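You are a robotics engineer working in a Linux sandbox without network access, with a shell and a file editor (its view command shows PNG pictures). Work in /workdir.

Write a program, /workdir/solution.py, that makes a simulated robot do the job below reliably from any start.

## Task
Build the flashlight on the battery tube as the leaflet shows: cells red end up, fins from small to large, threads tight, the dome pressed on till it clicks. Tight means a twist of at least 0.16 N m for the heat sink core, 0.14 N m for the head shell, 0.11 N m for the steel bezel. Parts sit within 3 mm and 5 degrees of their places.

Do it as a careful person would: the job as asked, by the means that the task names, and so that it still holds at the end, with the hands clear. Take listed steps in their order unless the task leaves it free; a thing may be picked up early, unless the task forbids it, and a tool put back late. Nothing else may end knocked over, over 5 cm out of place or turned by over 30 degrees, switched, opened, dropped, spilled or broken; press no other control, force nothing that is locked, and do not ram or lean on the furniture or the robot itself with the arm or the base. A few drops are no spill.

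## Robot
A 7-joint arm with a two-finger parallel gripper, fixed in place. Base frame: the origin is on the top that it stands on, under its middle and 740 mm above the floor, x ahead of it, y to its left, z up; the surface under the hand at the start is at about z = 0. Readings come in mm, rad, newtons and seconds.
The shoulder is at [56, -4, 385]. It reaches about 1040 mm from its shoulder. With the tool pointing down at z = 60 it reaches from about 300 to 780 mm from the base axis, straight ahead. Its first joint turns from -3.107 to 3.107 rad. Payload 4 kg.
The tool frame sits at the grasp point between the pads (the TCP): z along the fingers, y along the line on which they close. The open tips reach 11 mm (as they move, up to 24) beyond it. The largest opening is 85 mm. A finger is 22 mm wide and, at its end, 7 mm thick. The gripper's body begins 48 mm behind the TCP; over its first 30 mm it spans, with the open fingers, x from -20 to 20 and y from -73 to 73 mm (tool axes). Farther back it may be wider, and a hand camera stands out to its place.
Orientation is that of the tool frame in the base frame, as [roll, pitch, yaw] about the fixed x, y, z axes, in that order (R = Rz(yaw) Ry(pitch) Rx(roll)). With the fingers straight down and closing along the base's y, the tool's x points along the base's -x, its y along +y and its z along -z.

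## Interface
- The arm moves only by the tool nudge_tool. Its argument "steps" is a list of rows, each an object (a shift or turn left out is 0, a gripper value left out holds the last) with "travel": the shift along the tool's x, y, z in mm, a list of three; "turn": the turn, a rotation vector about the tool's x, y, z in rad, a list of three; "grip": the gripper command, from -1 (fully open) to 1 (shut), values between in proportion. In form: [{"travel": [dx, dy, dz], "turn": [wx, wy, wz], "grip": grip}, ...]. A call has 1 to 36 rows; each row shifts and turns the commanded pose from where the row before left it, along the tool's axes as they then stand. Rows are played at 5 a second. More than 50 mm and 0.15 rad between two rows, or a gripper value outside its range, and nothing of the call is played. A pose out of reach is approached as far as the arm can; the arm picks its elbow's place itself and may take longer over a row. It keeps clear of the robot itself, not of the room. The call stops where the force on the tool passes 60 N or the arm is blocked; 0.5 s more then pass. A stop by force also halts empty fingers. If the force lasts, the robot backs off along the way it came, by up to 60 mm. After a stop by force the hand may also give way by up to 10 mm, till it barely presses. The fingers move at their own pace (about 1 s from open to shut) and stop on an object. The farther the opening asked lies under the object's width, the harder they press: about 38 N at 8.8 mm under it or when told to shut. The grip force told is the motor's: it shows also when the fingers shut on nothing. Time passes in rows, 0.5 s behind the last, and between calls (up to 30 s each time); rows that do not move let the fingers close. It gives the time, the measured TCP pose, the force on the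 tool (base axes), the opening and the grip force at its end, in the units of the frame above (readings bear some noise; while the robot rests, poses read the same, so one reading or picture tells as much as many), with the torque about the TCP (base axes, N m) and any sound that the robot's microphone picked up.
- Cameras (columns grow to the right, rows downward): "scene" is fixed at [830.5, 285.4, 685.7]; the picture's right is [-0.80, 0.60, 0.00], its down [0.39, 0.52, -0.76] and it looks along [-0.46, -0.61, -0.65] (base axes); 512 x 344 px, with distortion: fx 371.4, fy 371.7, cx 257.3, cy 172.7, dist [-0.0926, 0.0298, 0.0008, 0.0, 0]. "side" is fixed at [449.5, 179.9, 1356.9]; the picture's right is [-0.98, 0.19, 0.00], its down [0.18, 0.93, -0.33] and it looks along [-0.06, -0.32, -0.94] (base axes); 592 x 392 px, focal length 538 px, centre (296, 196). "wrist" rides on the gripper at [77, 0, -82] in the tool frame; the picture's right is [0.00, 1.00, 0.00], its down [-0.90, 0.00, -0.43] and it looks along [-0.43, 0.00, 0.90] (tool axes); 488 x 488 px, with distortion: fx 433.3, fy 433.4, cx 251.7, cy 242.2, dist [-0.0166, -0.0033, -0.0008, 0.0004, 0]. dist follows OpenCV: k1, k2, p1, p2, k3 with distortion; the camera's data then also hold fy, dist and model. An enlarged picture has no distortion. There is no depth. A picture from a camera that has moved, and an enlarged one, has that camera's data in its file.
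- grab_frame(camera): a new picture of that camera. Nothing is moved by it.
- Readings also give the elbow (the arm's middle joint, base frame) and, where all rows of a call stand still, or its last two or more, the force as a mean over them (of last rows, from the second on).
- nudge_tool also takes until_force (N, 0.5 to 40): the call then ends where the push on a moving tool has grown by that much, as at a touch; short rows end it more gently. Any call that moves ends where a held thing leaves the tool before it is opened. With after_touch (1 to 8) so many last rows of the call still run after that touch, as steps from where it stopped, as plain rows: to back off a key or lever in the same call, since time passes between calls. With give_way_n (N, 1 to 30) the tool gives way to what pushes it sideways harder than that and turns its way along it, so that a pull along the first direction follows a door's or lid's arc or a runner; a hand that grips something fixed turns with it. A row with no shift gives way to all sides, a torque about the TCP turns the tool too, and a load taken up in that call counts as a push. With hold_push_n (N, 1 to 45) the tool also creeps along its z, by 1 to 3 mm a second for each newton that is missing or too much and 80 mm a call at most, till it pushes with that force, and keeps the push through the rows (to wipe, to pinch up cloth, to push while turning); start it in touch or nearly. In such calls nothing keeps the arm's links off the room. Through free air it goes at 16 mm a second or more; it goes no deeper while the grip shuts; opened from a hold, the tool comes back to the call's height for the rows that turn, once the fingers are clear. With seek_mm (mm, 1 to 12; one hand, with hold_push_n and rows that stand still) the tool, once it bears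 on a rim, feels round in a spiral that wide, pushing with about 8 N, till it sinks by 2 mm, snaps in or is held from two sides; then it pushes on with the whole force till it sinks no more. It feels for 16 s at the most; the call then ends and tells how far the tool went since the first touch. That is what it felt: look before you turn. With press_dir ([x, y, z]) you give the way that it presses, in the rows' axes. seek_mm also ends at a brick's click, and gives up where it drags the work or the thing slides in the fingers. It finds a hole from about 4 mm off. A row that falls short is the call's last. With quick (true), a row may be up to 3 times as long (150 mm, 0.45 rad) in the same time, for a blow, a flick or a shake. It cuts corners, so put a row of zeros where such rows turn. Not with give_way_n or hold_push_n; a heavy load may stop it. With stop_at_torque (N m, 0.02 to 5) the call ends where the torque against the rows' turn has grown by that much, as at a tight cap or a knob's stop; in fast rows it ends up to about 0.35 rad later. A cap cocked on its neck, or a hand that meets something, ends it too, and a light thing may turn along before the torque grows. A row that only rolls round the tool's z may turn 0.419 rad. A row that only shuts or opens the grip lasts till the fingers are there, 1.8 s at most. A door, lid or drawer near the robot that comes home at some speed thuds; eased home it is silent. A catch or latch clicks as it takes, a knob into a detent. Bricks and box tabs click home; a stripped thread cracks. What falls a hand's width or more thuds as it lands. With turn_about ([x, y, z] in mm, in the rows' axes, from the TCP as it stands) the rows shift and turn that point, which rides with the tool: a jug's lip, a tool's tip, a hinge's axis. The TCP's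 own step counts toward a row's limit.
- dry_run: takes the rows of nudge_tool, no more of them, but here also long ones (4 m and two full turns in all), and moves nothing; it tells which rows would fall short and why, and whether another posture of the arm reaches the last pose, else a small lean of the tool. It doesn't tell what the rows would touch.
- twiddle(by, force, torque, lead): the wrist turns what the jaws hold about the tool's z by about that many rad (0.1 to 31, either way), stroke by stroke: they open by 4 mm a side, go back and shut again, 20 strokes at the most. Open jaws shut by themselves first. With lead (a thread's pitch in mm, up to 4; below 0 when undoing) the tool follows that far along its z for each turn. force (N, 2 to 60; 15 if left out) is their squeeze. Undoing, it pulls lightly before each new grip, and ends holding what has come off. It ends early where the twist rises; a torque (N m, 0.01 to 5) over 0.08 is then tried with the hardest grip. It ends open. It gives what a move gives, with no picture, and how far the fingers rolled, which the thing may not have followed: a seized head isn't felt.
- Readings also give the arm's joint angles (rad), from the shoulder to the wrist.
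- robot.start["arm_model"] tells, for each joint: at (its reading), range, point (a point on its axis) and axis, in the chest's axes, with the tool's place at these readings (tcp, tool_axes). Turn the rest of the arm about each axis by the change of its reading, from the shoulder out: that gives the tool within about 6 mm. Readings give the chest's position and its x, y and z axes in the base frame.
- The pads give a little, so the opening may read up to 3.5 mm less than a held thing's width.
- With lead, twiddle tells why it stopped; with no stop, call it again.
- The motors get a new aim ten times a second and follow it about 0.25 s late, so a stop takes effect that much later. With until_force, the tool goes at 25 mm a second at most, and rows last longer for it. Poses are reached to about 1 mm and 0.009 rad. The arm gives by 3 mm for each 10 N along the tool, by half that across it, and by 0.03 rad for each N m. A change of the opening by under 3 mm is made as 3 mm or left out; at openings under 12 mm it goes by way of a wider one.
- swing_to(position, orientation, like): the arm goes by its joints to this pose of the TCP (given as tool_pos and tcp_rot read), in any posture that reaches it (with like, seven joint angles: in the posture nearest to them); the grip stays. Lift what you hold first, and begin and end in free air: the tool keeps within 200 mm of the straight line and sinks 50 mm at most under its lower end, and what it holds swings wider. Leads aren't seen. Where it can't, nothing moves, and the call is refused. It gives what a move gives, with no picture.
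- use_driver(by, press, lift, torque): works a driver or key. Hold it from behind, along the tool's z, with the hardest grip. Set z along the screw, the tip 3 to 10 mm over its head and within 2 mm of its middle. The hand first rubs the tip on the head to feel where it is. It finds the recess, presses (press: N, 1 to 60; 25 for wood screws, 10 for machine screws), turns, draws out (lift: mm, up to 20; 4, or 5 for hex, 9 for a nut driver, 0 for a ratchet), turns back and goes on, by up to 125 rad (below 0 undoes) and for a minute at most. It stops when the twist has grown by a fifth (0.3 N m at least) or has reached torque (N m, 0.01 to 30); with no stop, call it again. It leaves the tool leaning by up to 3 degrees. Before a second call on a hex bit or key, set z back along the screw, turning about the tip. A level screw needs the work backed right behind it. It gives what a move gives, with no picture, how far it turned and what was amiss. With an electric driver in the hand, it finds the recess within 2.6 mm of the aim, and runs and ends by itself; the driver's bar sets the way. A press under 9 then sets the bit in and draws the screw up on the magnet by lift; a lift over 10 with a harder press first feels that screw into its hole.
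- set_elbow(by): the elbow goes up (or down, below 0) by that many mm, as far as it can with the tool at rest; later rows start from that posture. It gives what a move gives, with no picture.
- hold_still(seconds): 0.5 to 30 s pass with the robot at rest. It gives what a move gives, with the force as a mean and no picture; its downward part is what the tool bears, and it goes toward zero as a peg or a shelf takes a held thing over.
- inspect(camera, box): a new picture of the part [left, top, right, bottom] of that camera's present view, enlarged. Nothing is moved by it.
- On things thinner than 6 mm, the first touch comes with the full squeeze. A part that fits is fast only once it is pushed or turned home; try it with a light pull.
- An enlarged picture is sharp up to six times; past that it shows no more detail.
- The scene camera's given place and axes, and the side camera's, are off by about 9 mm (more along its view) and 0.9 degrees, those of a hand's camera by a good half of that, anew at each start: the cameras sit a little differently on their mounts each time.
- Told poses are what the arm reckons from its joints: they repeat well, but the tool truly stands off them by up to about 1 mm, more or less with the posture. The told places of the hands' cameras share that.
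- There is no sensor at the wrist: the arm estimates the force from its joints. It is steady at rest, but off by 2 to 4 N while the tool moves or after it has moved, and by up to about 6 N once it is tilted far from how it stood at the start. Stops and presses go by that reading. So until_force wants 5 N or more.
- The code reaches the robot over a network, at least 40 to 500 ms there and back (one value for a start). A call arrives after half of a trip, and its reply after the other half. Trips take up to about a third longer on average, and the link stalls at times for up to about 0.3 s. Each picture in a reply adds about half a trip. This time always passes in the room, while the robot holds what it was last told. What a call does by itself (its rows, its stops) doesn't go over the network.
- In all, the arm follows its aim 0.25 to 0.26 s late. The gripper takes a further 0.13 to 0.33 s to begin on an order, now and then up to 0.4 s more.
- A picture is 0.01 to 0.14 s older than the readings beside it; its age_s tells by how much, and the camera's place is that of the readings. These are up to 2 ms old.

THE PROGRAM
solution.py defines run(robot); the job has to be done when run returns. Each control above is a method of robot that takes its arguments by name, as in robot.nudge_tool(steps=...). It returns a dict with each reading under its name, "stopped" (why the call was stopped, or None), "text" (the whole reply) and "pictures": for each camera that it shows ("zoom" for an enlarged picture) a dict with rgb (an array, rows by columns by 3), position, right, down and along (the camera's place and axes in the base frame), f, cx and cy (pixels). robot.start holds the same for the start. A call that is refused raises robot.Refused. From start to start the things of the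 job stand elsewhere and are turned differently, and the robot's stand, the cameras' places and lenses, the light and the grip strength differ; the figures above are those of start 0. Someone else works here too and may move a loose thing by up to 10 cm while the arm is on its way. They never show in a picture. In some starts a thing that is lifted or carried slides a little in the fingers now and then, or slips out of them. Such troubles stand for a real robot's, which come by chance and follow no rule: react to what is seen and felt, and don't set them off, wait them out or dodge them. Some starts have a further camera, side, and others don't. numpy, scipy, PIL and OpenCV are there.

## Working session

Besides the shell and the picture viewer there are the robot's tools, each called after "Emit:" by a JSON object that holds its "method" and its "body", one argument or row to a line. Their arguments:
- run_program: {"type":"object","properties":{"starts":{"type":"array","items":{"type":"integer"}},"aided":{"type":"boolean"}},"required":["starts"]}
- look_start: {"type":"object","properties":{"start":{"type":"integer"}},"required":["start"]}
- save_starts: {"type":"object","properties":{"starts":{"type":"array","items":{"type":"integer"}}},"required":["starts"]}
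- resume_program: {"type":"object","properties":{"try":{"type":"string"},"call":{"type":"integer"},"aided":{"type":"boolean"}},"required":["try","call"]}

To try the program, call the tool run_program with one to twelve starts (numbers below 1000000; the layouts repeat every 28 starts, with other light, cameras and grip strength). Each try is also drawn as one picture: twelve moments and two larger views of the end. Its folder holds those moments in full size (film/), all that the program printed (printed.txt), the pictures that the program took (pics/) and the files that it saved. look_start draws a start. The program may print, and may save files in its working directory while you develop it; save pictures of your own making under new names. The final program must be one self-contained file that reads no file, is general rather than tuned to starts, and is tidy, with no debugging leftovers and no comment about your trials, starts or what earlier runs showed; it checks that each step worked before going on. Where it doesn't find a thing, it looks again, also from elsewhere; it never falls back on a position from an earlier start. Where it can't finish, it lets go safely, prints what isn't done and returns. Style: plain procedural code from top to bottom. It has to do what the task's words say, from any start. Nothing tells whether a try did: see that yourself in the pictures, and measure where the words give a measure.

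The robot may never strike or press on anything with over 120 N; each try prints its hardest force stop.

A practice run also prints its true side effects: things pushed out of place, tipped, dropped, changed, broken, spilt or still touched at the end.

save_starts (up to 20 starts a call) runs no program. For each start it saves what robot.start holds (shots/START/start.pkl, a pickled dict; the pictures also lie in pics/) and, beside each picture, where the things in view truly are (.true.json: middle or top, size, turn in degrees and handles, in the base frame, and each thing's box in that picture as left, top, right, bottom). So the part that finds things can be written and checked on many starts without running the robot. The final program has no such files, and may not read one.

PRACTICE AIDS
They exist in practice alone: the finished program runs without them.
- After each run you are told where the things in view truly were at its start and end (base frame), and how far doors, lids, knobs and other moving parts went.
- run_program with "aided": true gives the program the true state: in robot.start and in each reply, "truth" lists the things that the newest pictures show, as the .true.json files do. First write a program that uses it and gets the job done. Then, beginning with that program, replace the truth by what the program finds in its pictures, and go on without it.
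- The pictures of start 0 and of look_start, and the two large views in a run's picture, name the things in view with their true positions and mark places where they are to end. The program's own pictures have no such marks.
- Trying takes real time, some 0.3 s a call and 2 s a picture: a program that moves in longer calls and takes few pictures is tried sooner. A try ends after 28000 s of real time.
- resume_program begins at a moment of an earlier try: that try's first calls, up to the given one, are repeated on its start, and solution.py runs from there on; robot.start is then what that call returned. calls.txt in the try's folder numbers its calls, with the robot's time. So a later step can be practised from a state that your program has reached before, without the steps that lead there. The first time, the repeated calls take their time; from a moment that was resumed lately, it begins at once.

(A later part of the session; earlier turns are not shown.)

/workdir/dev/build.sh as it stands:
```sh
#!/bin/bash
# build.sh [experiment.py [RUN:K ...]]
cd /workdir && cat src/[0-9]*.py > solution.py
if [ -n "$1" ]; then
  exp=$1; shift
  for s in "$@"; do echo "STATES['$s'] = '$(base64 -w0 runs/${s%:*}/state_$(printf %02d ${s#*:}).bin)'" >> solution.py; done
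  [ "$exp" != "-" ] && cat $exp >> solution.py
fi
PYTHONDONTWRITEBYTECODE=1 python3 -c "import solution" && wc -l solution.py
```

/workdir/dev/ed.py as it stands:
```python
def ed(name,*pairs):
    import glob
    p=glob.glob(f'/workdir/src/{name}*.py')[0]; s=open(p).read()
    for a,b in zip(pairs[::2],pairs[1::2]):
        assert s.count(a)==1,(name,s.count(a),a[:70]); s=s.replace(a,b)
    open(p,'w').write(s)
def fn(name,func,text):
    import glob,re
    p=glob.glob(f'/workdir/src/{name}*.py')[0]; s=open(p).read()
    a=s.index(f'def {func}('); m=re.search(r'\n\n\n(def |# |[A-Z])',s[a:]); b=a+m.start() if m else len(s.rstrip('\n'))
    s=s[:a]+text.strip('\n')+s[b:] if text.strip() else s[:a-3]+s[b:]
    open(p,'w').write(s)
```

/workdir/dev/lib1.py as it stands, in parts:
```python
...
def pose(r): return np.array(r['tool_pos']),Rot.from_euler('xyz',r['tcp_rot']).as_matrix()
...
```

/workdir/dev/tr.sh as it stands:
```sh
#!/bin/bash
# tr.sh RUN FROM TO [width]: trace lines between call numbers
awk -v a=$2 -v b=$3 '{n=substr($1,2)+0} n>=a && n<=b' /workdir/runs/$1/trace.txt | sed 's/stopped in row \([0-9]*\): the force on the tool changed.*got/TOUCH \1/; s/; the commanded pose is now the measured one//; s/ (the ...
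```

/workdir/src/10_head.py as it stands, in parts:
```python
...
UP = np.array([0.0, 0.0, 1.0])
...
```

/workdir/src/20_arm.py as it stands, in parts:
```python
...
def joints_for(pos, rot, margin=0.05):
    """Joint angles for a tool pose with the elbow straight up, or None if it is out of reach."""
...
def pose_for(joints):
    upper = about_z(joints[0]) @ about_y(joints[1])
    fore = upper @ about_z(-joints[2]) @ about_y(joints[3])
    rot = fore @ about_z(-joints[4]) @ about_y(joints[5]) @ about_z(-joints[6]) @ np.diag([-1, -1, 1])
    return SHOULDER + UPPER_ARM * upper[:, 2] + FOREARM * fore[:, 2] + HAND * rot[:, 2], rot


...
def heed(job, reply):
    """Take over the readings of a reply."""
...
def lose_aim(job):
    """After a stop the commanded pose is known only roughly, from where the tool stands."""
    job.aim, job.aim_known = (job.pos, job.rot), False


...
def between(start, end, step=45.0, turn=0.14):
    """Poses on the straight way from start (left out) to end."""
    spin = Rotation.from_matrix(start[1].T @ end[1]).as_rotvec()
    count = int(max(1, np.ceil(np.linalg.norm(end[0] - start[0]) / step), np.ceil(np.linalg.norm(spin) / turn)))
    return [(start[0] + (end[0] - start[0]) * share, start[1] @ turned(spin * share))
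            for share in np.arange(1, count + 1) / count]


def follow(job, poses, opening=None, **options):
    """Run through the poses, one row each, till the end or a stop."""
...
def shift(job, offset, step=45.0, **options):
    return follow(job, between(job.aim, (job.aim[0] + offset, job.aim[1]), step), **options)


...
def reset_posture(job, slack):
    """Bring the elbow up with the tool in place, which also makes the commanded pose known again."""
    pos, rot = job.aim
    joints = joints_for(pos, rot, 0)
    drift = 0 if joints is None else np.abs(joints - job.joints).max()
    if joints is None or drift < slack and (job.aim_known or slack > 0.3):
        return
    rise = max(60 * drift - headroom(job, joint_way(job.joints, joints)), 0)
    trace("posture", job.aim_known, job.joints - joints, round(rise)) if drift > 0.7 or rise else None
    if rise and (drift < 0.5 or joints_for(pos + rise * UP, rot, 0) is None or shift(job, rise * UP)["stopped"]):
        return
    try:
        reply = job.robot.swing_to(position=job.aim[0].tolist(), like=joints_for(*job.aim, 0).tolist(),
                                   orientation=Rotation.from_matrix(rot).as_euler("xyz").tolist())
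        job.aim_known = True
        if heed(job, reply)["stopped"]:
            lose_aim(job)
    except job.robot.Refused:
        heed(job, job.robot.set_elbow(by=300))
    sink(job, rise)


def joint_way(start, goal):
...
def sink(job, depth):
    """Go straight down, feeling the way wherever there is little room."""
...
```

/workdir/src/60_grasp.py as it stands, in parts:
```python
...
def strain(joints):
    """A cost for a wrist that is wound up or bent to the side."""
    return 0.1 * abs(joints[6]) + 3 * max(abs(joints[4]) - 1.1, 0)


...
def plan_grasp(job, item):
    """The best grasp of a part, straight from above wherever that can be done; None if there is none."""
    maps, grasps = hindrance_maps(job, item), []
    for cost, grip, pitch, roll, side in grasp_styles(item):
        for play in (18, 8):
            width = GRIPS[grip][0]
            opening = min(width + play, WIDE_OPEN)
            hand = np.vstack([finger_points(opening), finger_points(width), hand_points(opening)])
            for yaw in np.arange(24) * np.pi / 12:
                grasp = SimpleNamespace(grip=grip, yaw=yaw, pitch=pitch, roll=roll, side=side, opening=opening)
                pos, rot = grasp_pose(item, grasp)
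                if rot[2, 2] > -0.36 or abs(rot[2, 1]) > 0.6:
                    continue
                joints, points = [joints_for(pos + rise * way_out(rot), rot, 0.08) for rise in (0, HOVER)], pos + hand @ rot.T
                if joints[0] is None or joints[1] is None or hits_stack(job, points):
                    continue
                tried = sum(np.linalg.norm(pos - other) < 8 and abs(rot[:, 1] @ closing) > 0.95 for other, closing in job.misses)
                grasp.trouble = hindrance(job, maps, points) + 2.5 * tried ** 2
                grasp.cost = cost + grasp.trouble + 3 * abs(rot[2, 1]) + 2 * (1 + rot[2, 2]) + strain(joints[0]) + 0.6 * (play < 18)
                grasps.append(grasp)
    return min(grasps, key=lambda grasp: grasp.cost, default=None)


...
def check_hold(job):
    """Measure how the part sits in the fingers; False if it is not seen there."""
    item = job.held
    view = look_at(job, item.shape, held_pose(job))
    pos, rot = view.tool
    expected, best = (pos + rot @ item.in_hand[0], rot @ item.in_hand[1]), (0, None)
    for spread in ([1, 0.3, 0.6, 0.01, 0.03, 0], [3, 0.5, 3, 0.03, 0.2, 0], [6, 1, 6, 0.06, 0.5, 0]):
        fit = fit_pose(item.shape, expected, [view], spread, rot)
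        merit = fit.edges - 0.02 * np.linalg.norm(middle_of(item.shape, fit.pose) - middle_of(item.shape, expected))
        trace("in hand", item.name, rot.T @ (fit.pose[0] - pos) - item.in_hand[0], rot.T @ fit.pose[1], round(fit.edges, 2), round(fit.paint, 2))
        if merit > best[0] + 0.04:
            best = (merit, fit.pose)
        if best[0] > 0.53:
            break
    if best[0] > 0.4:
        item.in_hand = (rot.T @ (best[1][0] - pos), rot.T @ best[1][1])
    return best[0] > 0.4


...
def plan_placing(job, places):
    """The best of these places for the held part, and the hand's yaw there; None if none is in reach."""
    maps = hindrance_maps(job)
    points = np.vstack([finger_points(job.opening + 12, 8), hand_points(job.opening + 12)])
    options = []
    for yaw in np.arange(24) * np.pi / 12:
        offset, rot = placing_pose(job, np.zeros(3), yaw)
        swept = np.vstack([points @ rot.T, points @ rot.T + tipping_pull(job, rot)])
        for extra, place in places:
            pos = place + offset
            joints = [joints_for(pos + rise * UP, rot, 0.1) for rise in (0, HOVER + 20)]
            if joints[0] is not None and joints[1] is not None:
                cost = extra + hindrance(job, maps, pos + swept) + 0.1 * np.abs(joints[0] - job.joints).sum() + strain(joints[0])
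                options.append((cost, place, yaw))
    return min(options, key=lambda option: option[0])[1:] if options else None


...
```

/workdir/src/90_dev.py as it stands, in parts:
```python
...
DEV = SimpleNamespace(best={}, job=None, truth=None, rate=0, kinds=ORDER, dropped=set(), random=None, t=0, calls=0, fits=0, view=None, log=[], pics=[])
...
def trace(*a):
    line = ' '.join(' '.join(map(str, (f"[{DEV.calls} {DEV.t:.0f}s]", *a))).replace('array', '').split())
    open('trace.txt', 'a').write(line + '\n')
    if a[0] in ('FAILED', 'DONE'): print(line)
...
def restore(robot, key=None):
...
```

```bash
cd /workdir; grep -n "posture\|stood\|grasp pill\|in hand pill\|left the" runs/044_start52/trace.txt | tail -22 | cut -c1-200; sed -n '385,432p' runs/044_start52/calls.txt | cut -c1-220
```

```text
1:[1 1s] posture False [ 0.54 0.09 0.92 0.03 -0.41 0.07 0.35] 0
17:[110 193s] ! nudge_tool stopped in row 5: the held thing left the tool; the commanded pose is now the measured one [] [1.3, 0.2, 0.1]
21:[129 223s] posture True [-0.58 0.21 -0.87 -0.02 0.95 0.29 -0.89] 35
57:[211 441s] posture False [ 0.6 0.13 0.87 0.02 -0.65 0.16 0.64] 34
115:[347 667s] grasp pill (([ 427.66, -164.69, 0. ]), ([0., 0., 1.])) [ 0.01 3.14 0. 44. ] None
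117:[354 679s] ! nudge_tool stopped in row 5: the held thing left the tool; the commanded pose is now the measured one ['heard: thud'] [0.2, 0.9, 0.1]
125:[383 728s] grasp pill (([ 414.63, -233.88, 13.93]), ([-0.19, 0.15, -0.97])) [22.44 1.57 -2.18 34. ] (-0.2, np.float64(8.309340799861507))
127:[395 749s] in hand pill [0.15 0.33 0.7 ] [-0.8 0. 0.6] 0.77 0.89
128:[397 754s] stood pill (([ 465.1 , -122. , 12.96]), ([-0.96, 0.25, 0.1 ])) [ 458.17 -120.38 0. ]
134:[422 793s] grasp pill (([ 477.4 , -122.55, 13.29]), ([-0.95, 0.31, -0.01])) [ 9.82 3.4 1.19 44. ] (0.4, np.float64(6.1206725275750316))
136:[428 804s] posture True [ 0.33 0.03 0.44 0.01 -3.25 -0.46 -3.06] 86
137:[433 811s] posture True [ 0.18 0.01 0.24 0.01 -3.23 -1.01 -3.08] 126
138:[438 818s] posture True [ 0.54 0.17 0.83 0.02 -4.15 -1.11 -2.32] 250
140:[443 824s] posture False [ 0.57 0.21 0.9 0.02 -4.36 -1.18 -2.14] 274
142:[448 832s] posture False [ 0.57 0.21 0.91 0.02 -4.36 -1.19 -2.14] 274
144:[454 841s] posture False [ 0.53 0.14 0.82 0.02 -4.04 -1.26 -2.34] 180
146:[459 847s] posture False [ 0.39 0.07 0.58 0.01 -3.9 -1.06 -2.45] 176
148:[464 852s] posture False [ 0.38 0.06 0.56 0.01 -3.87 -1.07 -2.48] 173
385 732.2 s nudge_tool
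386 733.4 s nudge_tool
387 734.9 s nudge_tool
388 737.0 s nudge_tool
389 738.6 s nudge_tool
390 741.4 s nudge_tool
391 744.1 s nudge_tool
392 746.8 s swing_to
393 747.9 s nudge_tool
394 749.2 s nudge_tool
395 749.3 s inspect
396 750.6 s nudge_tool
397 753.7 s nudge_tool
398 755.4 s nudge_tool
399 756.6 s nudge_tool
400 757.9 s nudge_tool
401 759.4 s nudge_tool
402 761.7 s nudge_tool
403 762.7 s swing_to
404 762.9 s inspect
405 764.6 s nudge_tool
406 766.7 s nudge_tool
407 768.4 s swing_to
408 768.5 s inspect
409 769.9 s nudge_tool
410 771.3 s swing_to
411 771.5 s inspect
412 775.4 s nudge_tool
413 777.6 s swing_to
414 777.8 s inspect
415 779.4 s nudge_tool
416 779.5 s inspect
417 784.4 s nudge_tool
418 786.7 s nudge_tool
419 789.0 s nudge_tool
420 791.0 s nudge_tool
421 792.7 s swing_to
422 792.8 s inspect
423 794.0 s nudge_tool
424 796.6 s nudge_tool
425 797.9 s nudge_tool
426 799.4 s nudge_tool
427 801.5 s nudge_tool
428 804.1 s nudge_tool
429 805.9 s nudge_tool
430 807.0 s set_elbow
431 808.6 s nudge_tool
432 811.1 s nudge_tool
```

```bash
cd /workdir; dev/tr.sh 044_start32 305 375 170; echo; dev/tr.sh 044_start32 655 790 170; grep -n "^68[0-2] " runs/044_start32/log.txt | cut -c1-250
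```

```text
[305 694s] lowered dimmer True [-0.4 -0.18 0.46] 0.45950774371684133
[308 698s] seat dimmer [-0.16 -0.51 0.66] [-0.01 0.01 1. ] 0.67 0.77
[308 698s] ---- checkpoint 6 spacer cpu 40
[312 704s] measure spacer 0.89 0.9 0.5
[312 704s] grasp spacer ([ 699.17, -201.26, 14. ], [0., 0., 1.]) [ 0. 3.14 0. 62. ] None
[316 712s] closed 42.2 44 [ 0.23 -0.04 0.47]
[320 719s] in hand spacer [-1.32 0.04 0.06] [-0.07 0. -1. ] 0.56 0.55
[322 722s] lined up spacer [-0.7 0.73 8.2 ] [-0. 0. 1.]
[323 726s] lowered spacer True [-0.3 -0.07 40.9 ] 40.899073641537655
[328 733s] in hand spacer [-0.08 0.03 -0.17] [-0.05 0. -1. ] 0.53 0.54
[333 739s] lined up spacer [-1.08 0.04 5.92] [-0. 0. 1.]
[334 743s] lowered spacer True [-0.48 -0.06 40.42] 40.41908505167834
[339 749s] in hand spacer [-0.22 0.02 -0.28] [ 0. -0. -1.] 0.55 0.56
[344 756s] lined up spacer [ 0.48 -0.67 6.19] [ 0. -0. 1.]
[345 760s] lowered spacer True [-0.52 -0.17 40.99] 40.987104500490176
[351 769s] in hand spacer [-1.72 -0.42 -1.53] [ 0.02 0.01 -1. ] 0.44 0.39
[351 769s] in hand spacer [ 0.68 0.02 -7.32] [ 0.09 0. -1. ] 0.78 0.38
[353 773s] stood spacer ([478.09, -42.06, 9.95], [0., 0., 1.]) [477.77 -42.1 0. ]
[361 785s] measure spacer 0.9 0.87 0.5
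[361 785s] grasp spacer ([ 698.68, -365.37, 14. ], [0., 0., 1.]) [ 0.39 3.14 0.12 62. ] None
[365 794s] closed 43.9 44 [ 0.28 -0.22 0.11]
[369 800s] in hand spacer [-0.36 0.06 0.03] [ 0.13 0. -0.99] 0.77 0.72
[371 803s] lined up spacer [-0.33 1.09 8.63] [-0. -0. 1.]
[372 810s] lowered spacer True [ 0.27 -0.01 3.13] 3.1259446778453537
[375 814s] seat spacer [ 0.06 -0.07 0.21] [ 0.01 -0.01 1. ] 0.81 0.72
[375 814s] ---- checkpoint 7 small fin cpu 42

[658 1425s] closed 5.3 7.7 [ 0.16 -1.73 1.13]
[666 1439s] in hand gasket [-2.25 0.36 -0.52] [ 0.17 -0.01 -0.99] 0.52 0.77
[666 1439s] in hand gasket [-4.79 1.46 1.02] [ 0.3 0.04 -0.95] 0.75 0.86
[669 1446s] in hand gasket [-0.27 -0.02 0.03] [ 0.3 0.05 -0.95] 0.77 0.8
[671 1451s] stood gasket ([478.49, -42.18, -1.5 ], [-0., 0., 1.]) [477.77 -42.1 0. ]
[677 1459s] measure gasket 0.86 0.98 0.6
[677 1459s] grasp gasket ([478.46, -42.75, 0. ], [0., 0., 1.]) [ 0. 3.14 0. 25.7 ] None
[681 1467s] ! nudge_tool stopped in row 1: the force on the tool passed its limit at 60 N [] [-0.4, -0.3, 1.4]
[681 1467s] closed 4.0 7.7 [0.75 0.49 2.69]
[686 1476s] in hand gasket [ 1.16 1.47 -0.51] [ 0.01 0.01 -1. ] 0.71 0.87
[687 1478s] lined up gasket [-0.32 -0.19 9.41] [-0. -0. 1.]
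[688 1482s] lowered gasket False [0.34 0.2 2.43] 1.133466368105644
[691 1485s] seat gasket [-0.21 -1.26 1.46] [ 0. -0.01 1. ] 0.8 0.99
[691 1485s] ---- checkpoint 17 lens cpu 69
[696 1493s] measure lens 0.86 0.98 0.2
[696 1493s] grasp lens ([ 184.79, -201.09, 14. ], [0., 0., 1.]) [ 0.41 2.88 -0.12 65.2 ] None
[700 1502s] closed 46.9 47.2 [-0.01 0.49 0.08]
[706 1511s] in hand lens [0.15 0.05 0.13] [-0.12 -0. -0.99] 0.75 0.99
[707 1513s] lined up lens [ 0.25 -0.24 10.16] [0. 0. 1.]
[708 1517s] lowered lens True [ 0.45 -0.44 2.66] 0.5622957817972178
[711 1520s] seat lens [ 0.46 -0.36 2.23] [-0.01 -0.01 1. ] 0.85 0.94
[711 1520s] ---- checkpoint 18 bezel cpu 69
[716 1528s] measure bezel 0.82 0.68 0.6
[716 1528s] grasp bezel ([267.99, -99.26, 0. ], [0., 0., 1.]) [ 2.8 3.14 -0.24 77.2 ] None
[720 1536s] closed 58.4 59.2 [-0.54 0.6 -0.25]
[723 1541s] in hand bezel [ 0.03 0.07 -0.19] [-0.24 -0. -0.97] 0.71 0.66
[725 1546s] stood bezel ([477.43, -41.96, 0.18], [-0., 0., 1.]) [477.77 -42.1 0. ]
[731 1554s] measure bezel 0.79 0.98 0.4
[731 1554s] grasp bezel ([477.42, -42. , 0. ], [0., 0., 1.]) [ 0. 3.14 0. 77.2 ] None
[735 1563s] closed 59.1 59.2 [-0.22 -0.2 0.55]
[739 1570s] in hand bezel [-0.96 -0.28 -0.18] [ 0.01 0.01 -1. ] 0.14 0.3
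[739 1570s] in hand bezel [ 0.28 0.14 13.71] [-0. -0. -1.] 0.7 0.7
[739 1570s] in hand bezel [ 0.28 0.14 13.69] [-0. -0. -1.] 0.7 0.7
[740 1571s] lined up bezel [-0.19 0.07 9.39] [ 0. -0. 1.]
[741 1578s] lowered bezel True [-0.05 -0.16 4.89] -0.20764861957584912
[742 1645s] twiddle None 16.406 6 [ 399.8 -223.1 213.3]
[743 1672s] ! twiddle the twist at the wrist rose to the torque asked for [] [0.2, 1.3, -2.4]
[743 1672s] twiddle the twist at the wrist rose to the torque asked for 2.094 3 [ 400.7 -222.8 213. ]
[746 1676s] seat bezel [-0.02 0.19 0.1 ] [-0. 0. 1.] 0.77 1.0
[746 1676s] ---- checkpoint 19 dome cpu 73
[747 1679s] posture False [ 0.6 0.09 0.86 0.02 -0.43 0.08 0.45] 8
[756 1693s] measure dome 0.89 0.52 0.7
[756 1693s] grasp dome ([ -8.66, -185.99, 0. ], [0., 0., 1.]) [ 4.67 3.14 -0.24 66. ] None
[760 1701s] closed 47.2 48 [0.69 0.56 0.06]
[767 1713s] in hand dome [0.11 0.13 1.44] [-0.18 -0. -0.98] 0.41 0.41
[767 1713s] in hand dome [0.55 0.02 4.32] [-0.25 0.01 -0.97] 0.66 0.5
[768 1715s] lined up dome [-0.36 0.2 10.37] [-0. 0. 1.]
[769 1719s] lowered dome False [ 0.25 -0.37 1.27] -0.026464373363097593
[772 1722s] seat dome [ 0.31 -0.09 1.35] [-0.02 0. 1. ] 0.8 0.85
[776 1732s] press 15 [ 1.43 -1.35 1.1 ]
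[777 1735s] press 25 [ 2.53 -1.85 1. ]
[778 1738s] ! nudge_tool None ['heard: snap'] [-3.9, 4.4, 35.7]
[778 1738s] press 35 [ 3.03 -2.35 0. ] heard: snap
[781 1743s] ---- checkpoint 20 end cpu 74
[782 1744s] DONE
680:680 nudge_tool {'steps': 3, 'until_force': 8} | time=1465.4 tool_pos=[480.6, -19.7, 26.6] force=[-0.2, 0.3, -1.0] ft_torque=[0.03, -0.05, 0.08] gripper_width=26.1 stopped=None
681:681 nudge_tool {'steps': 1} | time=1467.1 tool_pos=[481.2, -20.0, 28.6] force=[-0.4, -0.3, 1.4] ft_torque=[0.13, -0.33, -0.03] gripper_width=4.0 stopped=stopped in row 1: the force on the tool passed its limit at 60 N (the readings are from after
682:682 nudge_tool {'steps': 7} | time=1469.4 tool_pos=[480.3, -19.6, 77.3] force=[0.5, -0.8, -1.9] ft_torque=[0.01, -0.02, -0.02] gripper_width=4.0 stopped=None
```

```bash
cd /workdir; dev/py dev/fits.py -s300 044_start32 320 328 339 351 666 739 767 + 044_start29 300 + 044_start49 378 401
```

```text
(no output)
```

View /workdir/dev/a.png

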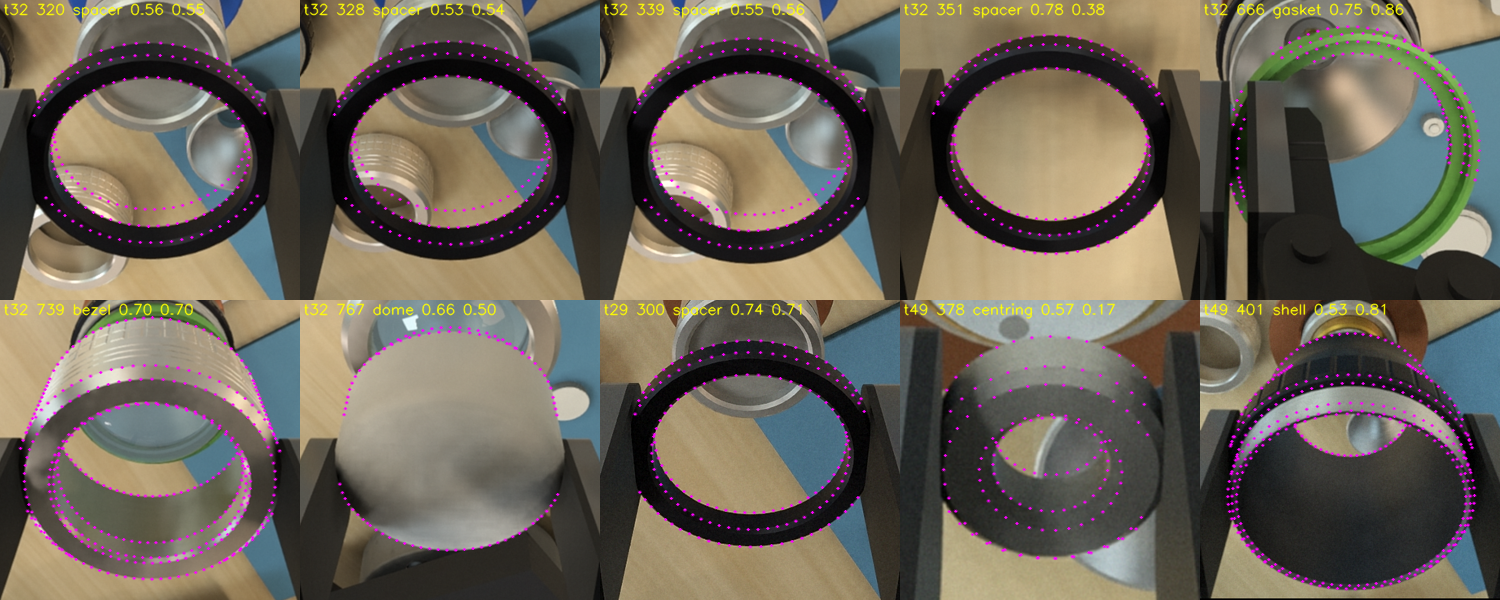

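```bash
cd /workdir; cat > dev/e1.py <<'E'
from ed import *
ed('20','''    try:
        reply = job.robot.swing_to(position=job.aim[0].tolist(), like=joints_for(*job.aim, 0).tolist(),
                                   orientation=Rotation.from_matrix(rot).as_euler("xyz").tolist())
        job.aim_known = True
        if heed(job, reply)["stopped"]:
            lose_aim(job)
    except job.robot.Refused:
        heed(job, job.robot.set_elbow(by=300))
    sink(job, rise)
''','''    goal, joints = job.aim, joints_for(*job.aim, 0)
    if not swing(job, goal, joints):
        trace("swing in pieces", job.joints, joints)
        pieces = np.linspace(job.joints, joints, 6)[1:-1]
        if not (all(swing(job, pose_for(piece), piece) for piece in pieces) and swing(job, goal, joints)):
            heed(job, job.robot.set_elbow(by=300))
    sink(job, rise)


def swing(job, pose, joints):
    """Go to a pose by the joints, in the posture nearest to these; False if that is refused."""
    try:
        reply = job.robot.swing_to(position=pose[0].tolist(), like=joints.tolist(),
                                   orientation=Rotation.from_matrix(pose[1]).as_euler("xyz").tolist())
    except job.robot.Refused as refusal:
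        trace("refused", refusal)
        return False
    job.aim, job.aim_known = pose, True
    if heed(job, reply)["stopped"]:
        lose_aim(job)
    return True
''')
ed('60','''strain(joints[0]) + 0.6 * (play < 18)''','''max(map(strain, joints)) + 0.6 * (play < 18)''',
'''        if best[0] > 0.53:''','''        if best[0] > 0.66:''',
'''np.abs(joints[0] - job.joints).sum() + strain(joints[0])''','''np.abs(joints[0] - job.joints).sum() + max(map(strain, joints))''')
E
dev/py dev/e1.py; cat > exp/post.py <<'E'
def run(robot):
    job = restore(robot); DEV.job = job
    job.held = None
    trace(job.pos, job.joints, joints_for(job.pos, job.rot, 0))
    reset_posture(job, 0.15)
    trace(job.pos, job.joints, joints_for(job.pos, job.rot, 0))
    print(open('trace.txt').read())
E
dev/build.sh exp/post.py 044_start52:12
```

```text
1933 solution.py
```

Emit:
{"method": "resume_program", "body": {
  "try": "044_start52",
  "call": 440
}}

```text
start 52: the program crashed; ended at 824 s after 2 calls; force stops 0; side effects: th pill is still touched; picture: runs/045_start52/film.png
truly, at the start (base frame, mm): yellow cell middle [408.0, -336.0, 33.0], turned 118.0 degrees; yellow cell middle [327.0, -346.0, 33.0], turned -129.0 degrees; yellow cell middle [284.0, -317.0, 33.0], turned -167.0 degrees; driver board middle [642.0, -154.0, 7.0], turned -173.0 degrees; dimmer ring middle [744.0, -406.0, 5.0], turned -71.0 degrees; spacer ring middle [653.0, -248.0, 17.0], turned 180.0 degrees; small copper fin middle [569.0, -329.0, 18.0], turned 180.0 degrees; spacer ring middle [653.0, -330.0, 17.0], turned 180.0 degrees; medium copper fin middle [568.0, -411.0, 18.0], turned 180.0 degrees; spacer ring middle [652.0, -412.0, 17.0], turned 180.0 degrees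; large copper fin middle [569.0, -247.0, 18.0], turned 180.0 degrees; led pill middle [428.0, -166.0, 7.0], turned 29.0 degrees; centring ring middle [173.0, -260.0, 17.0], turned -162.0 degrees; reflector middle [298.0, -140.0, 16.0], turned -7.0 degrees; glow gasket middle [94.0, -287.0, 15.0], turned -162.0 degrees; domed lens middle [68.0, -209.0, 19.0], turned -162.0 degrees
truly, at the end (base frame, mm): yellow cell middle [338.0, -273.0, 49.0], turned 114.0 degrees; yellow cell middle [356.0, -282.0, 49.0], turned -121.0 degrees; yellow cell middle [356.0, -263.0, 49.0], turned -154.0 degrees; driver board middle [350.0, -272.0, 88.0], turned 155.0 degrees; dimmer ring middle [350.0, -273.0, 95.0], turned -90.0 degrees; spacer ring middle [350.0, -273.0, 115.0], turned 155.0 degrees; small copper fin middle [350.0, -273.0, 109.0], turned 164.0 degrees; spacer ring middle [350.0, -273.0, 103.0], turned 166.0 degrees; medium copper fin middle [350.0, -273.0, 122.0], turned -175.0 degrees; spacer ring middle [350.0, -273.0, 128.0], turned 178.0 degrees; large copper fin middle [351.0, -273.0, 135.0], turned 158.0 degrees; led pill middle [520.0, -237.0, 124.0], turned -86.0 degrees; centring ring middle [173.0, -260.0, 17.0], turned -162.0 degrees; reflector middle [298.0, -140.0, 16.0], turned -7.0 degrees; glow gasket middle [94.0, -287.0, 15.0], turned -162.0 degrees; domed lens middle [68.0, -209.0, 19.0], turned -162.0 degrees
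Traceback (most recent call last):
  File "solution.py", line 1930, in run
    trace(job.pos, job.joints, joints_for(job.pos, job.rot, 0))
    ~~~~~^^^^^^^^^^^^^^^^^^^^^^^^^^^^^^^^^^^^^^^^^^^^^^^^^^^^^^
  File "solution.py", line 1831, in trace
    if a[0] in ('FAILED', 'DONE'): print(line)
       ^^^^^^^^^^^^^^^^^^^^^^^^^^
ValueError: The truth value of an array with more than one element is ambiguous. Use a.any() or a.all()
```

```bash
cd /workdir; sed -i "s/trace(job.pos/trace('at', job.pos/" exp/post.py; dev/build.sh exp/post.py 044_start52:12
```

```text
1933 solution.py
```

Emit:
{"method": "resume_program", "body": {
  "try": "044_start52",
  "call": 440
}}

```text
start 52: the program ran to its end; ended at 834 s after 8 calls; force stops 0; side effects: th pill is still touched; picture: runs/046_start52/film.png
truly, at the start (base frame, mm): yellow cell middle [408.0, -336.0, 33.0], turned 118.0 degrees; yellow cell middle [327.0, -346.0, 33.0], turned -129.0 degrees; yellow cell middle [284.0, -317.0, 33.0], turned -167.0 degrees; driver board middle [642.0, -154.0, 7.0], turned -173.0 degrees; dimmer ring middle [744.0, -406.0, 5.0], turned -71.0 degrees; spacer ring middle [653.0, -248.0, 17.0], turned 180.0 degrees; small copper fin middle [569.0, -329.0, 18.0], turned 180.0 degrees; spacer ring middle [653.0, -330.0, 17.0], turned 180.0 degrees; medium copper fin middle [568.0, -411.0, 18.0], turned 180.0 degrees; spacer ring middle [652.0, -412.0, 17.0], turned 180.0 degrees; large copper fin middle [569.0, -247.0, 18.0], turned 180.0 degrees; led pill middle [428.0, -166.0, 7.0], turned 29.0 degrees; centring ring middle [173.0, -260.0, 17.0], turned -162.0 degrees; reflector middle [298.0, -140.0, 16.0], turned -7.0 degrees; glow gasket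 middle [94.0, -287.0, 15.0], turned -162.0 degrees; domed lens middle [68.0, -209.0, 19.0], turned -162.0 degrees
truly, at the end (base frame, mm): dimmer ring middle [350.0, -273.0, 95.0], turned -90.0 degrees; large copper fin middle [351.0, -273.0, 135.0], turned 158.0 degrees; led pill middle [670.0, -257.0, 204.0], turned 40.0 degrees; centring ring middle [173.0, -260.0, 17.0], turned -162.0 degrees; reflector middle [298.0, -140.0, 16.0], turned -7.0 degrees; glow gasket middle [94.0, -287.0, 15.0], turned -162.0 degrees; domed lens middle [68.0, -209.0, 19.0], turned -162.0 degrees; heat sink core middle [350.0, -273.0, 112.0], turned 176.0 degrees; head shell middle [67.0, -511.0, 19.0], turned 171.0 degrees; steel bezel middle [144.0, -384.0, 21.0], turned 178.0 degrees; diffuser dome middle [7.0, -352.0, 22.0], turned -17.0 degrees; parts board middle [569.0, -329.0, 8.0], turned 180.0 degrees; dust cap middle [793.0, -225.0, 12.0], turned 180.0 degrees; teal cell middle [846.0, -300.0, 38.0], turned 120.0 degrees; thumb nut middle [831.0, -225.0, 13.0], turned 180.0 degrees; teal cell middle [846.0, -346.0, 38.0], turned 170.0 degrees
[0 0s] at [ 517.4 -221.2 136.9] [ 0.58 1.12 0.9 1.9 -3.04 -0.33 -3.08] [ 0.01 0.91 0. 1.88 1.31 0.85 -0.94]
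[0 0s] posture False [ 0.57 0.21 0.9 0.02 -4.35 -1.19 -2.14] 268
[2 826s] refused it found no way there; nothing moved
[2 826s] swing in pieces [ 0.72 0.6 1.13 1.7 -2.85 -0.88 -2.82] [ 0.01 0.41 0. 1.68 0.9 1.19 -0.2 ]
[4 830s] refused it found no way there; nothing moved
[6 834s] at [ 657.8 -241.5 213.2] [ 0.74 1.51 1.39 1.91 -2.23 0.28 -2.99] [-0.01 0.94 0. 1.88 -1.12 -1. 2.91]
```

```bash
cd /workdir; cat > dev/e1.py <<'E'
from ed import *
ed('20','''        pieces = np.linspace(job.joints, joints, 6)[1:-1]
''','''        pieces = [np.r_[arm[:4], wrist[4], 0.05 * np.sign(wrist[5]), wrist[6]]
                  for arm, wrist in ((job.joints, job.joints), (joints, job.joints), (joints, joints))]
''','''    job.aim, job.aim_known = pose, True
''','''    job.aim, job.aim_known = pose, True
    trace("swung", joints, reply["joint angles"], reply["tool_pos"], pose[0]) if abs(joints[5]) == 0.05 else None
''')
E
dev/py dev/e1.py; dev/build.sh exp/post.py 044_start52:12
```

```text
1935 solution.py
```

Emit:
{"method": "resume_program", "body": {
  "try": "044_start52",
  "call": 440
}}

```text
start 52: the program ran to its end; ended at 836 s after 9 calls; force stops 0; side effects: th pill is still touched; picture: runs/047_start52/film.png
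truly, at the start (base frame, mm): yellow cell middle [408.0, -336.0, 33.0], turned 118.0 degrees; yellow cell middle [327.0, -346.0, 33.0], turned -129.0 degrees; yellow cell middle [284.0, -317.0, 33.0], turned -167.0 degrees; driver board middle [642.0, -154.0, 7.0], turned -173.0 degrees; dimmer ring middle [744.0, -406.0, 5.0], turned -71.0 degrees; spacer ring middle [653.0, -248.0, 17.0], turned 180.0 degrees; small copper fin middle [569.0, -329.0, 18.0], turned 180.0 degrees; spacer ring middle [653.0, -330.0, 17.0], turned 180.0 degrees; medium copper fin middle [568.0, -411.0, 18.0], turned 180.0 degrees; spacer ring middle [652.0, -412.0, 17.0], turned 180.0 degrees; large copper fin middle [569.0, -247.0, 18.0], turned 180.0 degrees; led pill middle [428.0, -166.0, 7.0], turned 29.0 degrees; centring ring middle [173.0, -260.0, 17.0], turned -162.0 degrees; reflector middle [298.0, -140.0, 16.0], turned -7.0 degrees; glow gasket middle [94.0, -287.0, 15.0], turned -162.0 degrees; domed lens middle [68.0, -209.0, 19.0], turned -162.0 degrees
truly, at the end (base frame, mm): dimmer ring middle [350.0, -273.0, 95.0], turned -90.0 degrees; small copper fin middle [350.0, -273.0, 109.0], turned 164.0 degrees; medium copper fin middle [350.0, -273.0, 122.0], turned -175.0 degrees; large copper fin middle [351.0, -273.0, 135.0], turned 158.0 degrees; led pill middle [783.0, 1.0, 174.0], turned -96.0 degrees; centring ring middle [173.0, -260.0, 17.0], turned -162.0 degrees; reflector middle [298.0, -140.0, 16.0], turned -7.0 degrees; glow gasket middle [94.0, -287.0, 15.0], turned -162.0 degrees; domed lens middle [68.0, -209.0, 19.0], turned -162.0 degrees; heat sink core middle [350.0, -273.0, 112.0], turned 176.0 degrees; head shell middle [67.0, -511.0, 19.0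], turned 171.0 degrees; steel bezel middle [144.0, -384.0, 21.0], turned 178.0 degrees; diffuser dome middle [7.0, -352.0, 22.0], turned -17.0 degrees; dust cap middle [793.0, -225.0, 12.0], turned 180.0 degrees; thumb nut middle [831.0, -225.0, 13.0], turned 180.0 degrees; thumb nut middle [871.0, -225.0, 13.0], turned 180.0 degrees
[0 0s] at [ 517.4 -221.2 136.9] [ 0.58 1.12 0.9 1.9 -3.04 -0.33 -3.08] [ 0.01 0.91 0. 1.88 1.31 0.85 -0.94]
[0 0s] posture False [ 0.57 0.21 0.9 0.02 -4.35 -1.19 -2.14] 268
[2 826s] refused it found no way there; nothing moved
[2 826s] swing in pieces [ 0.73 0.6 1.15 1.7 -2.86 -0.88 -2.81] [ 0.01 0.41 0. 1.68 0.9 1.19 -0.2 ]
[3 829s] swung [ 0.73 0.6 1.15 1.7 -2.86 -0.05 -2.81] [0.749, 0.569, 1.162, 1.726, -2.78, -0.052, -2.857] [726.0, -162.0, 510.7] [ 725.7 -161.36 510.16]
[4 833s] swung [ 0.01 0.41 0. 1.68 -2.86 -0.05 -2.81] [0.009, 0.408, 0.0, 1.681, -2.69, -0.042, -2.978] [762.9, 2.0, 451.9] [763.08 2.1 451.88]
[5 833s] refused it found no way there; nothing moved
[7 836s] at [763.1 1.8 184.3] [ 0.23 0.93 0.33 1.89 -2.97 0.68 -2.9 ] [ 0.01 0.91 0. 1.88 -0.03 -0.66 0.63]
```

```bash
cd /workdir; cat > dev/e1.py <<'E'
from ed import *
ed('20','''        pieces = [np.r_[arm[:4], wrist[4], 0.05 * np.sign(wrist[5]), wrist[6]]
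                  for arm, wrist in ((job.joints, job.joints), (joints, job.joints), (joints, joints))]
''','''        straight = [np.r_[arm[:4], wrist[4], 0.05 * np.sign(job.joints[5]), wrist[6]]
                    for arm, wrist in ((job.joints, job.joints), (joints, job.joints), (joints, joints))]
        pieces = [straight[0], *np.linspace(straight[1], straight[2], 5)]
''')
E
dev/py dev/e1.py; dev/build.sh exp/post.py 044_start52:12
```

```text
1936 solution.py
```

Emit:
{"method": "resume_program", "body": {
  "try": "044_start52",
  "call": 440
}}

```text
start 52: the program ran to its end; ended at 836 s after 9 calls; force stops 0; side effects: th pill is still touched; picture: runs/048_start52/film.png
truly, at the start (base frame, mm): yellow cell middle [408.0, -336.0, 33.0], turned 118.0 degrees; yellow cell middle [327.0, -346.0, 33.0], turned -129.0 degrees; yellow cell middle [284.0, -317.0, 33.0], turned -167.0 degrees; driver board middle [642.0, -154.0, 7.0], turned -173.0 degrees; dimmer ring middle [744.0, -406.0, 5.0], turned -71.0 degrees; spacer ring middle [653.0, -248.0, 17.0], turned 180.0 degrees; small copper fin middle [569.0, -329.0, 18.0], turned 180.0 degrees; spacer ring middle [653.0, -330.0, 17.0], turned 180.0 degrees; medium copper fin middle [568.0, -411.0, 18.0], turned 180.0 degrees; spacer ring middle [652.0, -412.0, 17.0], turned 180.0 degrees; large copper fin middle [569.0, -247.0, 18.0], turned 180.0 degrees; led pill middle [428.0, -166.0, 7.0], turned 29.0 degrees; centring ring middle [173.0, -260.0, 17.0], turned -162.0 degrees; reflector middle [298.0, -140.0, 16.0], turned -7.0 degrees; glow gasket middle [94.0, -287.0, 15.0], turned -162.0 degrees; domed lens middle [68.0, -209.0, 19.0], turned -162.0 degrees
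truly, at the end (base frame, mm): dimmer ring middle [350.0, -273.0, 95.0], turned -90.0 degrees; small copper fin middle [350.0, -273.0, 109.0], turned 164.0 degrees; medium copper fin middle [350.0, -273.0, 122.0], turned -175.0 degrees; large copper fin middle [351.0, -273.0, 135.0], turned 158.0 degrees; led pill middle [783.0, 1.0, 174.0], turned -96.0 degrees; centring ring middle [173.0, -260.0, 17.0], turned -162.0 degrees; reflector middle [298.0, -140.0, 16.0], turned -7.0 degrees; glow gasket middle [94.0, -287.0, 15.0], turned -162.0 degrees; domed lens middle [68.0, -209.0, 19.0], turned -162.0 degrees; heat sink core middle [350.0, -273.0, 112.0], turned 176.0 degrees; head shell middle [67.0, -511.0, 19.0], turned 171.0 degrees; steel bezel middle [144.0, -384.0, 21.0], turned 178.0 degrees; diffuser dome middle [7.0, -352.0, 22.0], turned -17.0 degrees; dust cap middle [793.0, -225.0, 12.0], turned 180.0 degrees; thumb nut middle [831.0, -225.0, 13.0], turned 180.0 degrees; thumb nut middle [871.0, -225.0, 13.0], turned 180.0 degrees
[0 0s] at [ 517.4 -221.2 136.9] [ 0.58 1.12 0.9 1.9 -3.04 -0.33 -3.08] [ 0.01 0.91 0. 1.88 1.31 0.85 -0.94]
[0 0s] posture False [ 0.57 0.21 0.9 0.02 -4.35 -1.19 -2.14] 268
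[2 826s] refused it found no way there; nothing moved
[2 826s] swing in pieces [ 0.73 0.6 1.15 1.7 -2.86 -0.88 -2.81] [ 0.01 0.41 0. 1.68 0.9 1.19 -0.2 ]
[3 829s] swung [ 0.73 0.6 1.15 1.7 -2.86 -0.05 -2.81] [0.749, 0.569, 1.162, 1.726, -2.78, -0.052, -2.857] [726.0, -162.0, 510.7] [ 725.7 -161.36 510.16]
[4 833s] swung [ 0.01 0.41 0. 1.68 -2.86 -0.05 -2.81] [0.009, 0.408, 0.0, 1.681, -2.69, -0.042, -2.978] [762.9, 2.0, 451.9] [763.08 2.1 451.88]
[5 833s] refused it found no way there; nothing moved
[7 836s] at [763.1 1.8 184.3] [ 0.23 0.93 0.33 1.89 -2.97 0.68 -2.9 ] [ 0.01 0.91 0. 1.88 -0.03 -0.66 0.63]
```

```bash
cd /workdir; cat > exp/post.py <<'E'
def run(robot):
    job = restore(robot); DEV.job = job
    job.held = None
    shift(job, 268 * UP)
    j = job.joints.copy(); j[5] = -0.05
    swing(job, pose_for(j), j)
    j[:4] = [0, 0.41, 0, 1.68]
    swing(job, pose_for(j), j)
    for d in ([0,0,0,0,0,0,1], [0,0,0,0,1,0,0], [0,0,0,0,0,-.25,0], [0,0,0,0,1,0,0], [0,0,0,0,1,0,0], [0,0,0,0,0,0,1], [0,0,0,0,0,1,0]):
        j = job.joints + d
        trace('try', d, swing(job, pose_for(j), j), job.joints, job.pos)
    print(open('trace.txt').read())
E
dev/build.sh exp/post.py 044_start52:12
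```

```text
1941 solution.py
```

Emit:
{"method": "resume_program", "body": {
  "try": "044_start52",
  "call": 440
}}

```text
start 52: the program ran to its end; ended at 855 s after 12 calls; force stops 0; side effects: th pill is still touched; picture: runs/049_start52/film.png
truly, at the start (base frame, mm): yellow cell middle [408.0, -336.0, 33.0], turned 118.0 degrees; yellow cell middle [327.0, -346.0, 33.0], turned -129.0 degrees; yellow cell middle [284.0, -317.0, 33.0], turned -167.0 degrees; driver board middle [642.0, -154.0, 7.0], turned -173.0 degrees; dimmer ring middle [744.0, -406.0, 5.0], turned -71.0 degrees; spacer ring middle [653.0, -248.0, 17.0], turned 180.0 degrees; small copper fin middle [569.0, -329.0, 18.0], turned 180.0 degrees; spacer ring middle [653.0, -330.0, 17.0], turned 180.0 degrees; medium copper fin middle [568.0, -411.0, 18.0], turned 180.0 degrees; spacer ring middle [652.0, -412.0, 17.0], turned 180.0 degrees; large copper fin middle [569.0, -247.0, 18.0], turned 180.0 degrees; led pill middle [428.0, -166.0, 7.0], turned 29.0 degrees; centring ring middle [173.0, -260.0, 17.0], turned -162.0 degrees; reflector middle [298.0, -140.0, 16.0], turned -7.0 degrees; glow gasket middle [94.0, -287.0, 15.0], turned -162.0 degrees; domed lens middle [68.0, -209.0, 19.0], turned -162.0 degrees
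truly, at the end (base frame, mm): dimmer ring middle [350.0, -273.0, 95.0], turned -90.0 degrees; small copper fin middle [350.0, -273.0, 109.0], turned 164.0 degrees; medium copper fin middle [350.0, -273.0, 122.0], turned -175.0 degrees; large copper fin middle [351.0, -273.0, 135.0], turned 158.0 degrees; led pill middle [635.0, 110.0, 333.0], turned -179.0 degrees; centring ring middle [173.0, -260.0, 17.0], turned -162.0 degrees; reflector middle [298.0, -140.0, 16.0], turned -7.0 degrees; glow gasket middle [94.0, -287.0, 15.0], turned -162.0 degrees; domed lens middle [68.0, -209.0, 19.0], turned -162.0 degrees; heat sink core middle [350.0, -273.0, 112.0], turned 176.0 degrees; head shell middle [67.0, -511.0, 19.0], turned 171.0 degrees; steel bezel middle [144.0, -384.0, 21.0], turned 178.0 degrees; diffuser dome middle [7.0, -352.0, 22.0], turned -17.0 degrees
[2 829s] swung [ 0.73 0.6 1.15 1.7 -2.86 -0.05 -2.81] [0.75, 0.569, 1.162, 1.726, -2.779, -0.054, -2.861] [725.6, -161.5, 510.1] [ 725.7 -161.36 510.16]
[3 833s] swung [ 0. 0.41 0. 1.68 -2.86 -0.05 -2.81] [-0.03, 0.41, -0.035, 1.679, -2.683, -0.054, -2.972] [761.8, -5.4, 448.9] [761.62 -4.34 448.4 ]
[4 837s] try [0, 0, 0, 0, 0, 0, 1] True [-0.06 0.41 -0.07 1.68 -2.53 -0.06 -2.12] [761.6 -6.9 448.8]
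[5 837s] refused it found no way there; nothing moved
[5 837s] try [0, 0, 0, 0, 1, 0, 0] False [-0.06 0.41 -0.07 1.68 -2.53 -0.06 -2.12] [761.6 -6.9 448.8]
[6 838s] try [0, 0, 0, 0, 0, -0.25, 0] True [-0.06 0.41 -0.07 1.68 -2.54 -0.3 -2.1 ] [719.4 -49.6 400.4]
[7 842s] try [0, 0, 0, 0, 1, 0, 0] True [-0.05 0.41 -0.05 1.67 -1.56 -0.29 -2.08] [759.3 -92.2 468. ]
[8 847s] try [0, 0, 0, 0, 1, 0, 0] True [-0.1 0.42 -0.11 1.67 -0.58 -0.3 -2.05] [797.4 -53.9 533.4]
[9 851s] try [0, 0, 0, 0, 0, 0, 1] True [-0.1 0.42 -0.11 1.67 -0.55 -0.31 -1.08] [798.2 -55.2 531.9]
[10 854s] try [0, 0, 0, 0, 0, 1, 0] True [-0.1 0.42 -0.11 1.67 -0.55 0.69 -1.08] [625.8 104.5 351.5]
```

```bash
cd /workdir; cat > dev/e1.py <<'E'
from ed import *
ed('20','''0.05 * np.sign(job.joints[5])''','''np.copysign(0.3, job.joints[5])''',
'''    trace("swung", joints, reply["joint angles"], reply["tool_pos"], pose[0]) if abs(joints[5]) == 0.05 else None
''','')
ed('20','''        trace("swing in pieces", job.joints, joints)
        straight = [np.r_[arm[:4], wrist[4], np.copysign(0.3, job.joints[5]), wrist[6]]
                    for arm, wrist in ((job.joints, job.joints), (joints, job.joints), (joints, joints))]
        pieces = [straight[0], *np.linspace(straight[1], straight[2], 5)]
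        if not (all(swing(job, pose_for(piece), piece) for piece in pieces) and swing(job, goal, joints)):
            heed(job, job.robot.set_elbow(by=300))
    sink(job, rise)
''','''        unwind(job, goal, joints)
    sink(job, rise)


def unwind(job, pose, joints):
    """Reach a posture that is too far for one swing: the wrist is stretched nearly straight and turned over by stages."""
    trace("unwind", job.joints, joints)
    stretched = [np.r_[arm[:4], wrist[4], np.copysign(0.3, job.joints[5]), wrist[6]]
                 for arm, wrist in ((job.joints, job.joints), (joints, job.joints), (joints, joints))]
    for stage in [stretched[0], *np.linspace(stretched[1], stretched[2], 5), (stretched[2] + 2 * joints) / 3]:
        swing(job, pose_for(stage), stage)
    if not swing(job, pose, joints):
        follow(job, between(job.aim, pose))
''')
E
dev/py dev/e1.py; cat > exp/post.py <<'E'
def run(robot):
    job = restore(robot); DEV.job = job
    job.held = None
    trace('at', job.pos, job.joints, joints_for(job.pos, job.rot, 0))
    reset_posture(job, 0.15)
    trace('at', job.pos, job.joints, joints_for(job.pos, job.rot, 0))
    print(open('trace.txt').read())
E
dev/build.sh exp/post.py 044_start52:12
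```

```text
1941 solution.py
```

Emit:
{"method": "resume_program", "body": {
  "try": "044_start52",
  "call": 440
}}

```text
start 52: the program ran to its end; ended at 844 s after 14 calls; force stops 0; side effects: th pill is still touched; picture: runs/050_start52/film.png
truly, at the start (base frame, mm): yellow cell middle [408.0, -336.0, 33.0], turned 118.0 degrees; yellow cell middle [327.0, -346.0, 33.0], turned -129.0 degrees; yellow cell middle [284.0, -317.0, 33.0], turned -167.0 degrees; driver board middle [642.0, -154.0, 7.0], turned -173.0 degrees; dimmer ring middle [744.0, -406.0, 5.0], turned -71.0 degrees; spacer ring middle [653.0, -248.0, 17.0], turned 180.0 degrees; small copper fin middle [569.0, -329.0, 18.0], turned 180.0 degrees; spacer ring middle [653.0, -330.0, 17.0], turned 180.0 degrees; medium copper fin middle [568.0, -411.0, 18.0], turned 180.0 degrees; spacer ring middle [652.0, -412.0, 17.0], turned 180.0 degrees; large copper fin middle [569.0, -247.0, 18.0], turned 180.0 degrees; led pill middle [428.0, -166.0, 7.0], turned 29.0 degrees; centring ring middle [173.0, -260.0, 17.0], turned -162.0 degrees; reflector middle [298.0, -140.0, 16.0], turned -7.0 degrees; glow gasket middle [94.0, -287.0, 15.0], turned -162.0 degrees; domed lens middle [68.0, -209.0, 19.0], turned -162.0 degrees
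truly, at the end (base frame, mm): dimmer ring middle [350.0, -273.0, 95.0], turned -90.0 degrees; small copper fin middle [350.0, -273.0, 109.0], turned 164.0 degrees; medium copper fin middle [350.0, -273.0, 122.0], turned -175.0 degrees; large copper fin middle [351.0, -273.0, 135.0], turned 158.0 degrees; led pill middle [521.0, -236.0, 123.0], turned -87.0 degrees; centring ring middle [173.0, -260.0, 17.0], turned -162.0 degrees; reflector middle [298.0, -140.0, 16.0], turned -7.0 degrees; glow gasket middle [94.0, -287.0, 15.0], turned -162.0 degrees; domed lens middle [68.0, -209.0, 19.0], turned -162.0 degrees; heat sink core middle [350.0, -273.0, 112.0], turned 176.0 degrees; head shell middle [67.0, -511.0, 19.0], turned 171.0 degrees; steel bezel middle [144.0, -384.0, 21.0], turned 178.0 degrees; diffuser dome middle [7.0, -352.0, 22.0], turned -17.0 degrees; parts board middle [569.0, -329.0, 8.0], turned 180.0 degrees; battery tube middle [350.0, -273.0, 47.0], turned -179.0 degrees; three-cell stand middle [350.0, -398.0, 11.0], turned 180.0 degrees
[0 0s] at [ 517.4 -221.2 136.9] [ 0.58 1.12 0.9 1.9 -3.04 -0.33 -3.08] [ 0.01 0.91 0. 1.88 1.31 0.85 -0.94]
[0 0s] posture False [ 0.57 0.21 0.9 0.02 -4.35 -1.19 -2.14] 268
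[2 826s] refused it found no way there; nothing moved
[2 826s] unwind [ 0.73 0.6 1.15 1.7 -2.86 -0.88 -2.81] [ 0.01 0.41 0. 1.68 0.9 1.19 -0.2 ]
[6 837s] refused it found no way there; nothing moved
[7 837s] refused it found no way there; nothing moved
[8 837s] refused it found no way there; nothing moved
[9 837s] refused it found no way there; nothing moved
[10 837s] refused it found no way there; nothing moved
[12 843s] at [ 518.2 -220. 137.2] [ 0.58 1.12 0.91 1.9 -3.06 -0.34 -3.06] [ 0.01 0.91 0. 1.87 1.3 0.85 -0.93]
```

```bash
cd /workdir; sed -i 's/np.linspace(stretched\[1\], stretched\[2\], 5)/np.linspace(stretched[1], stretched[2], 9)/; s/^        swing(job, pose_for(stage), stage)$/        swing(job, pose_for(stage), stage); trace("st", stage, job.joints)/' src/20_arm.py; dev/build.sh exp/post.py 044_start52:12
```

```text
1941 solution.py
```

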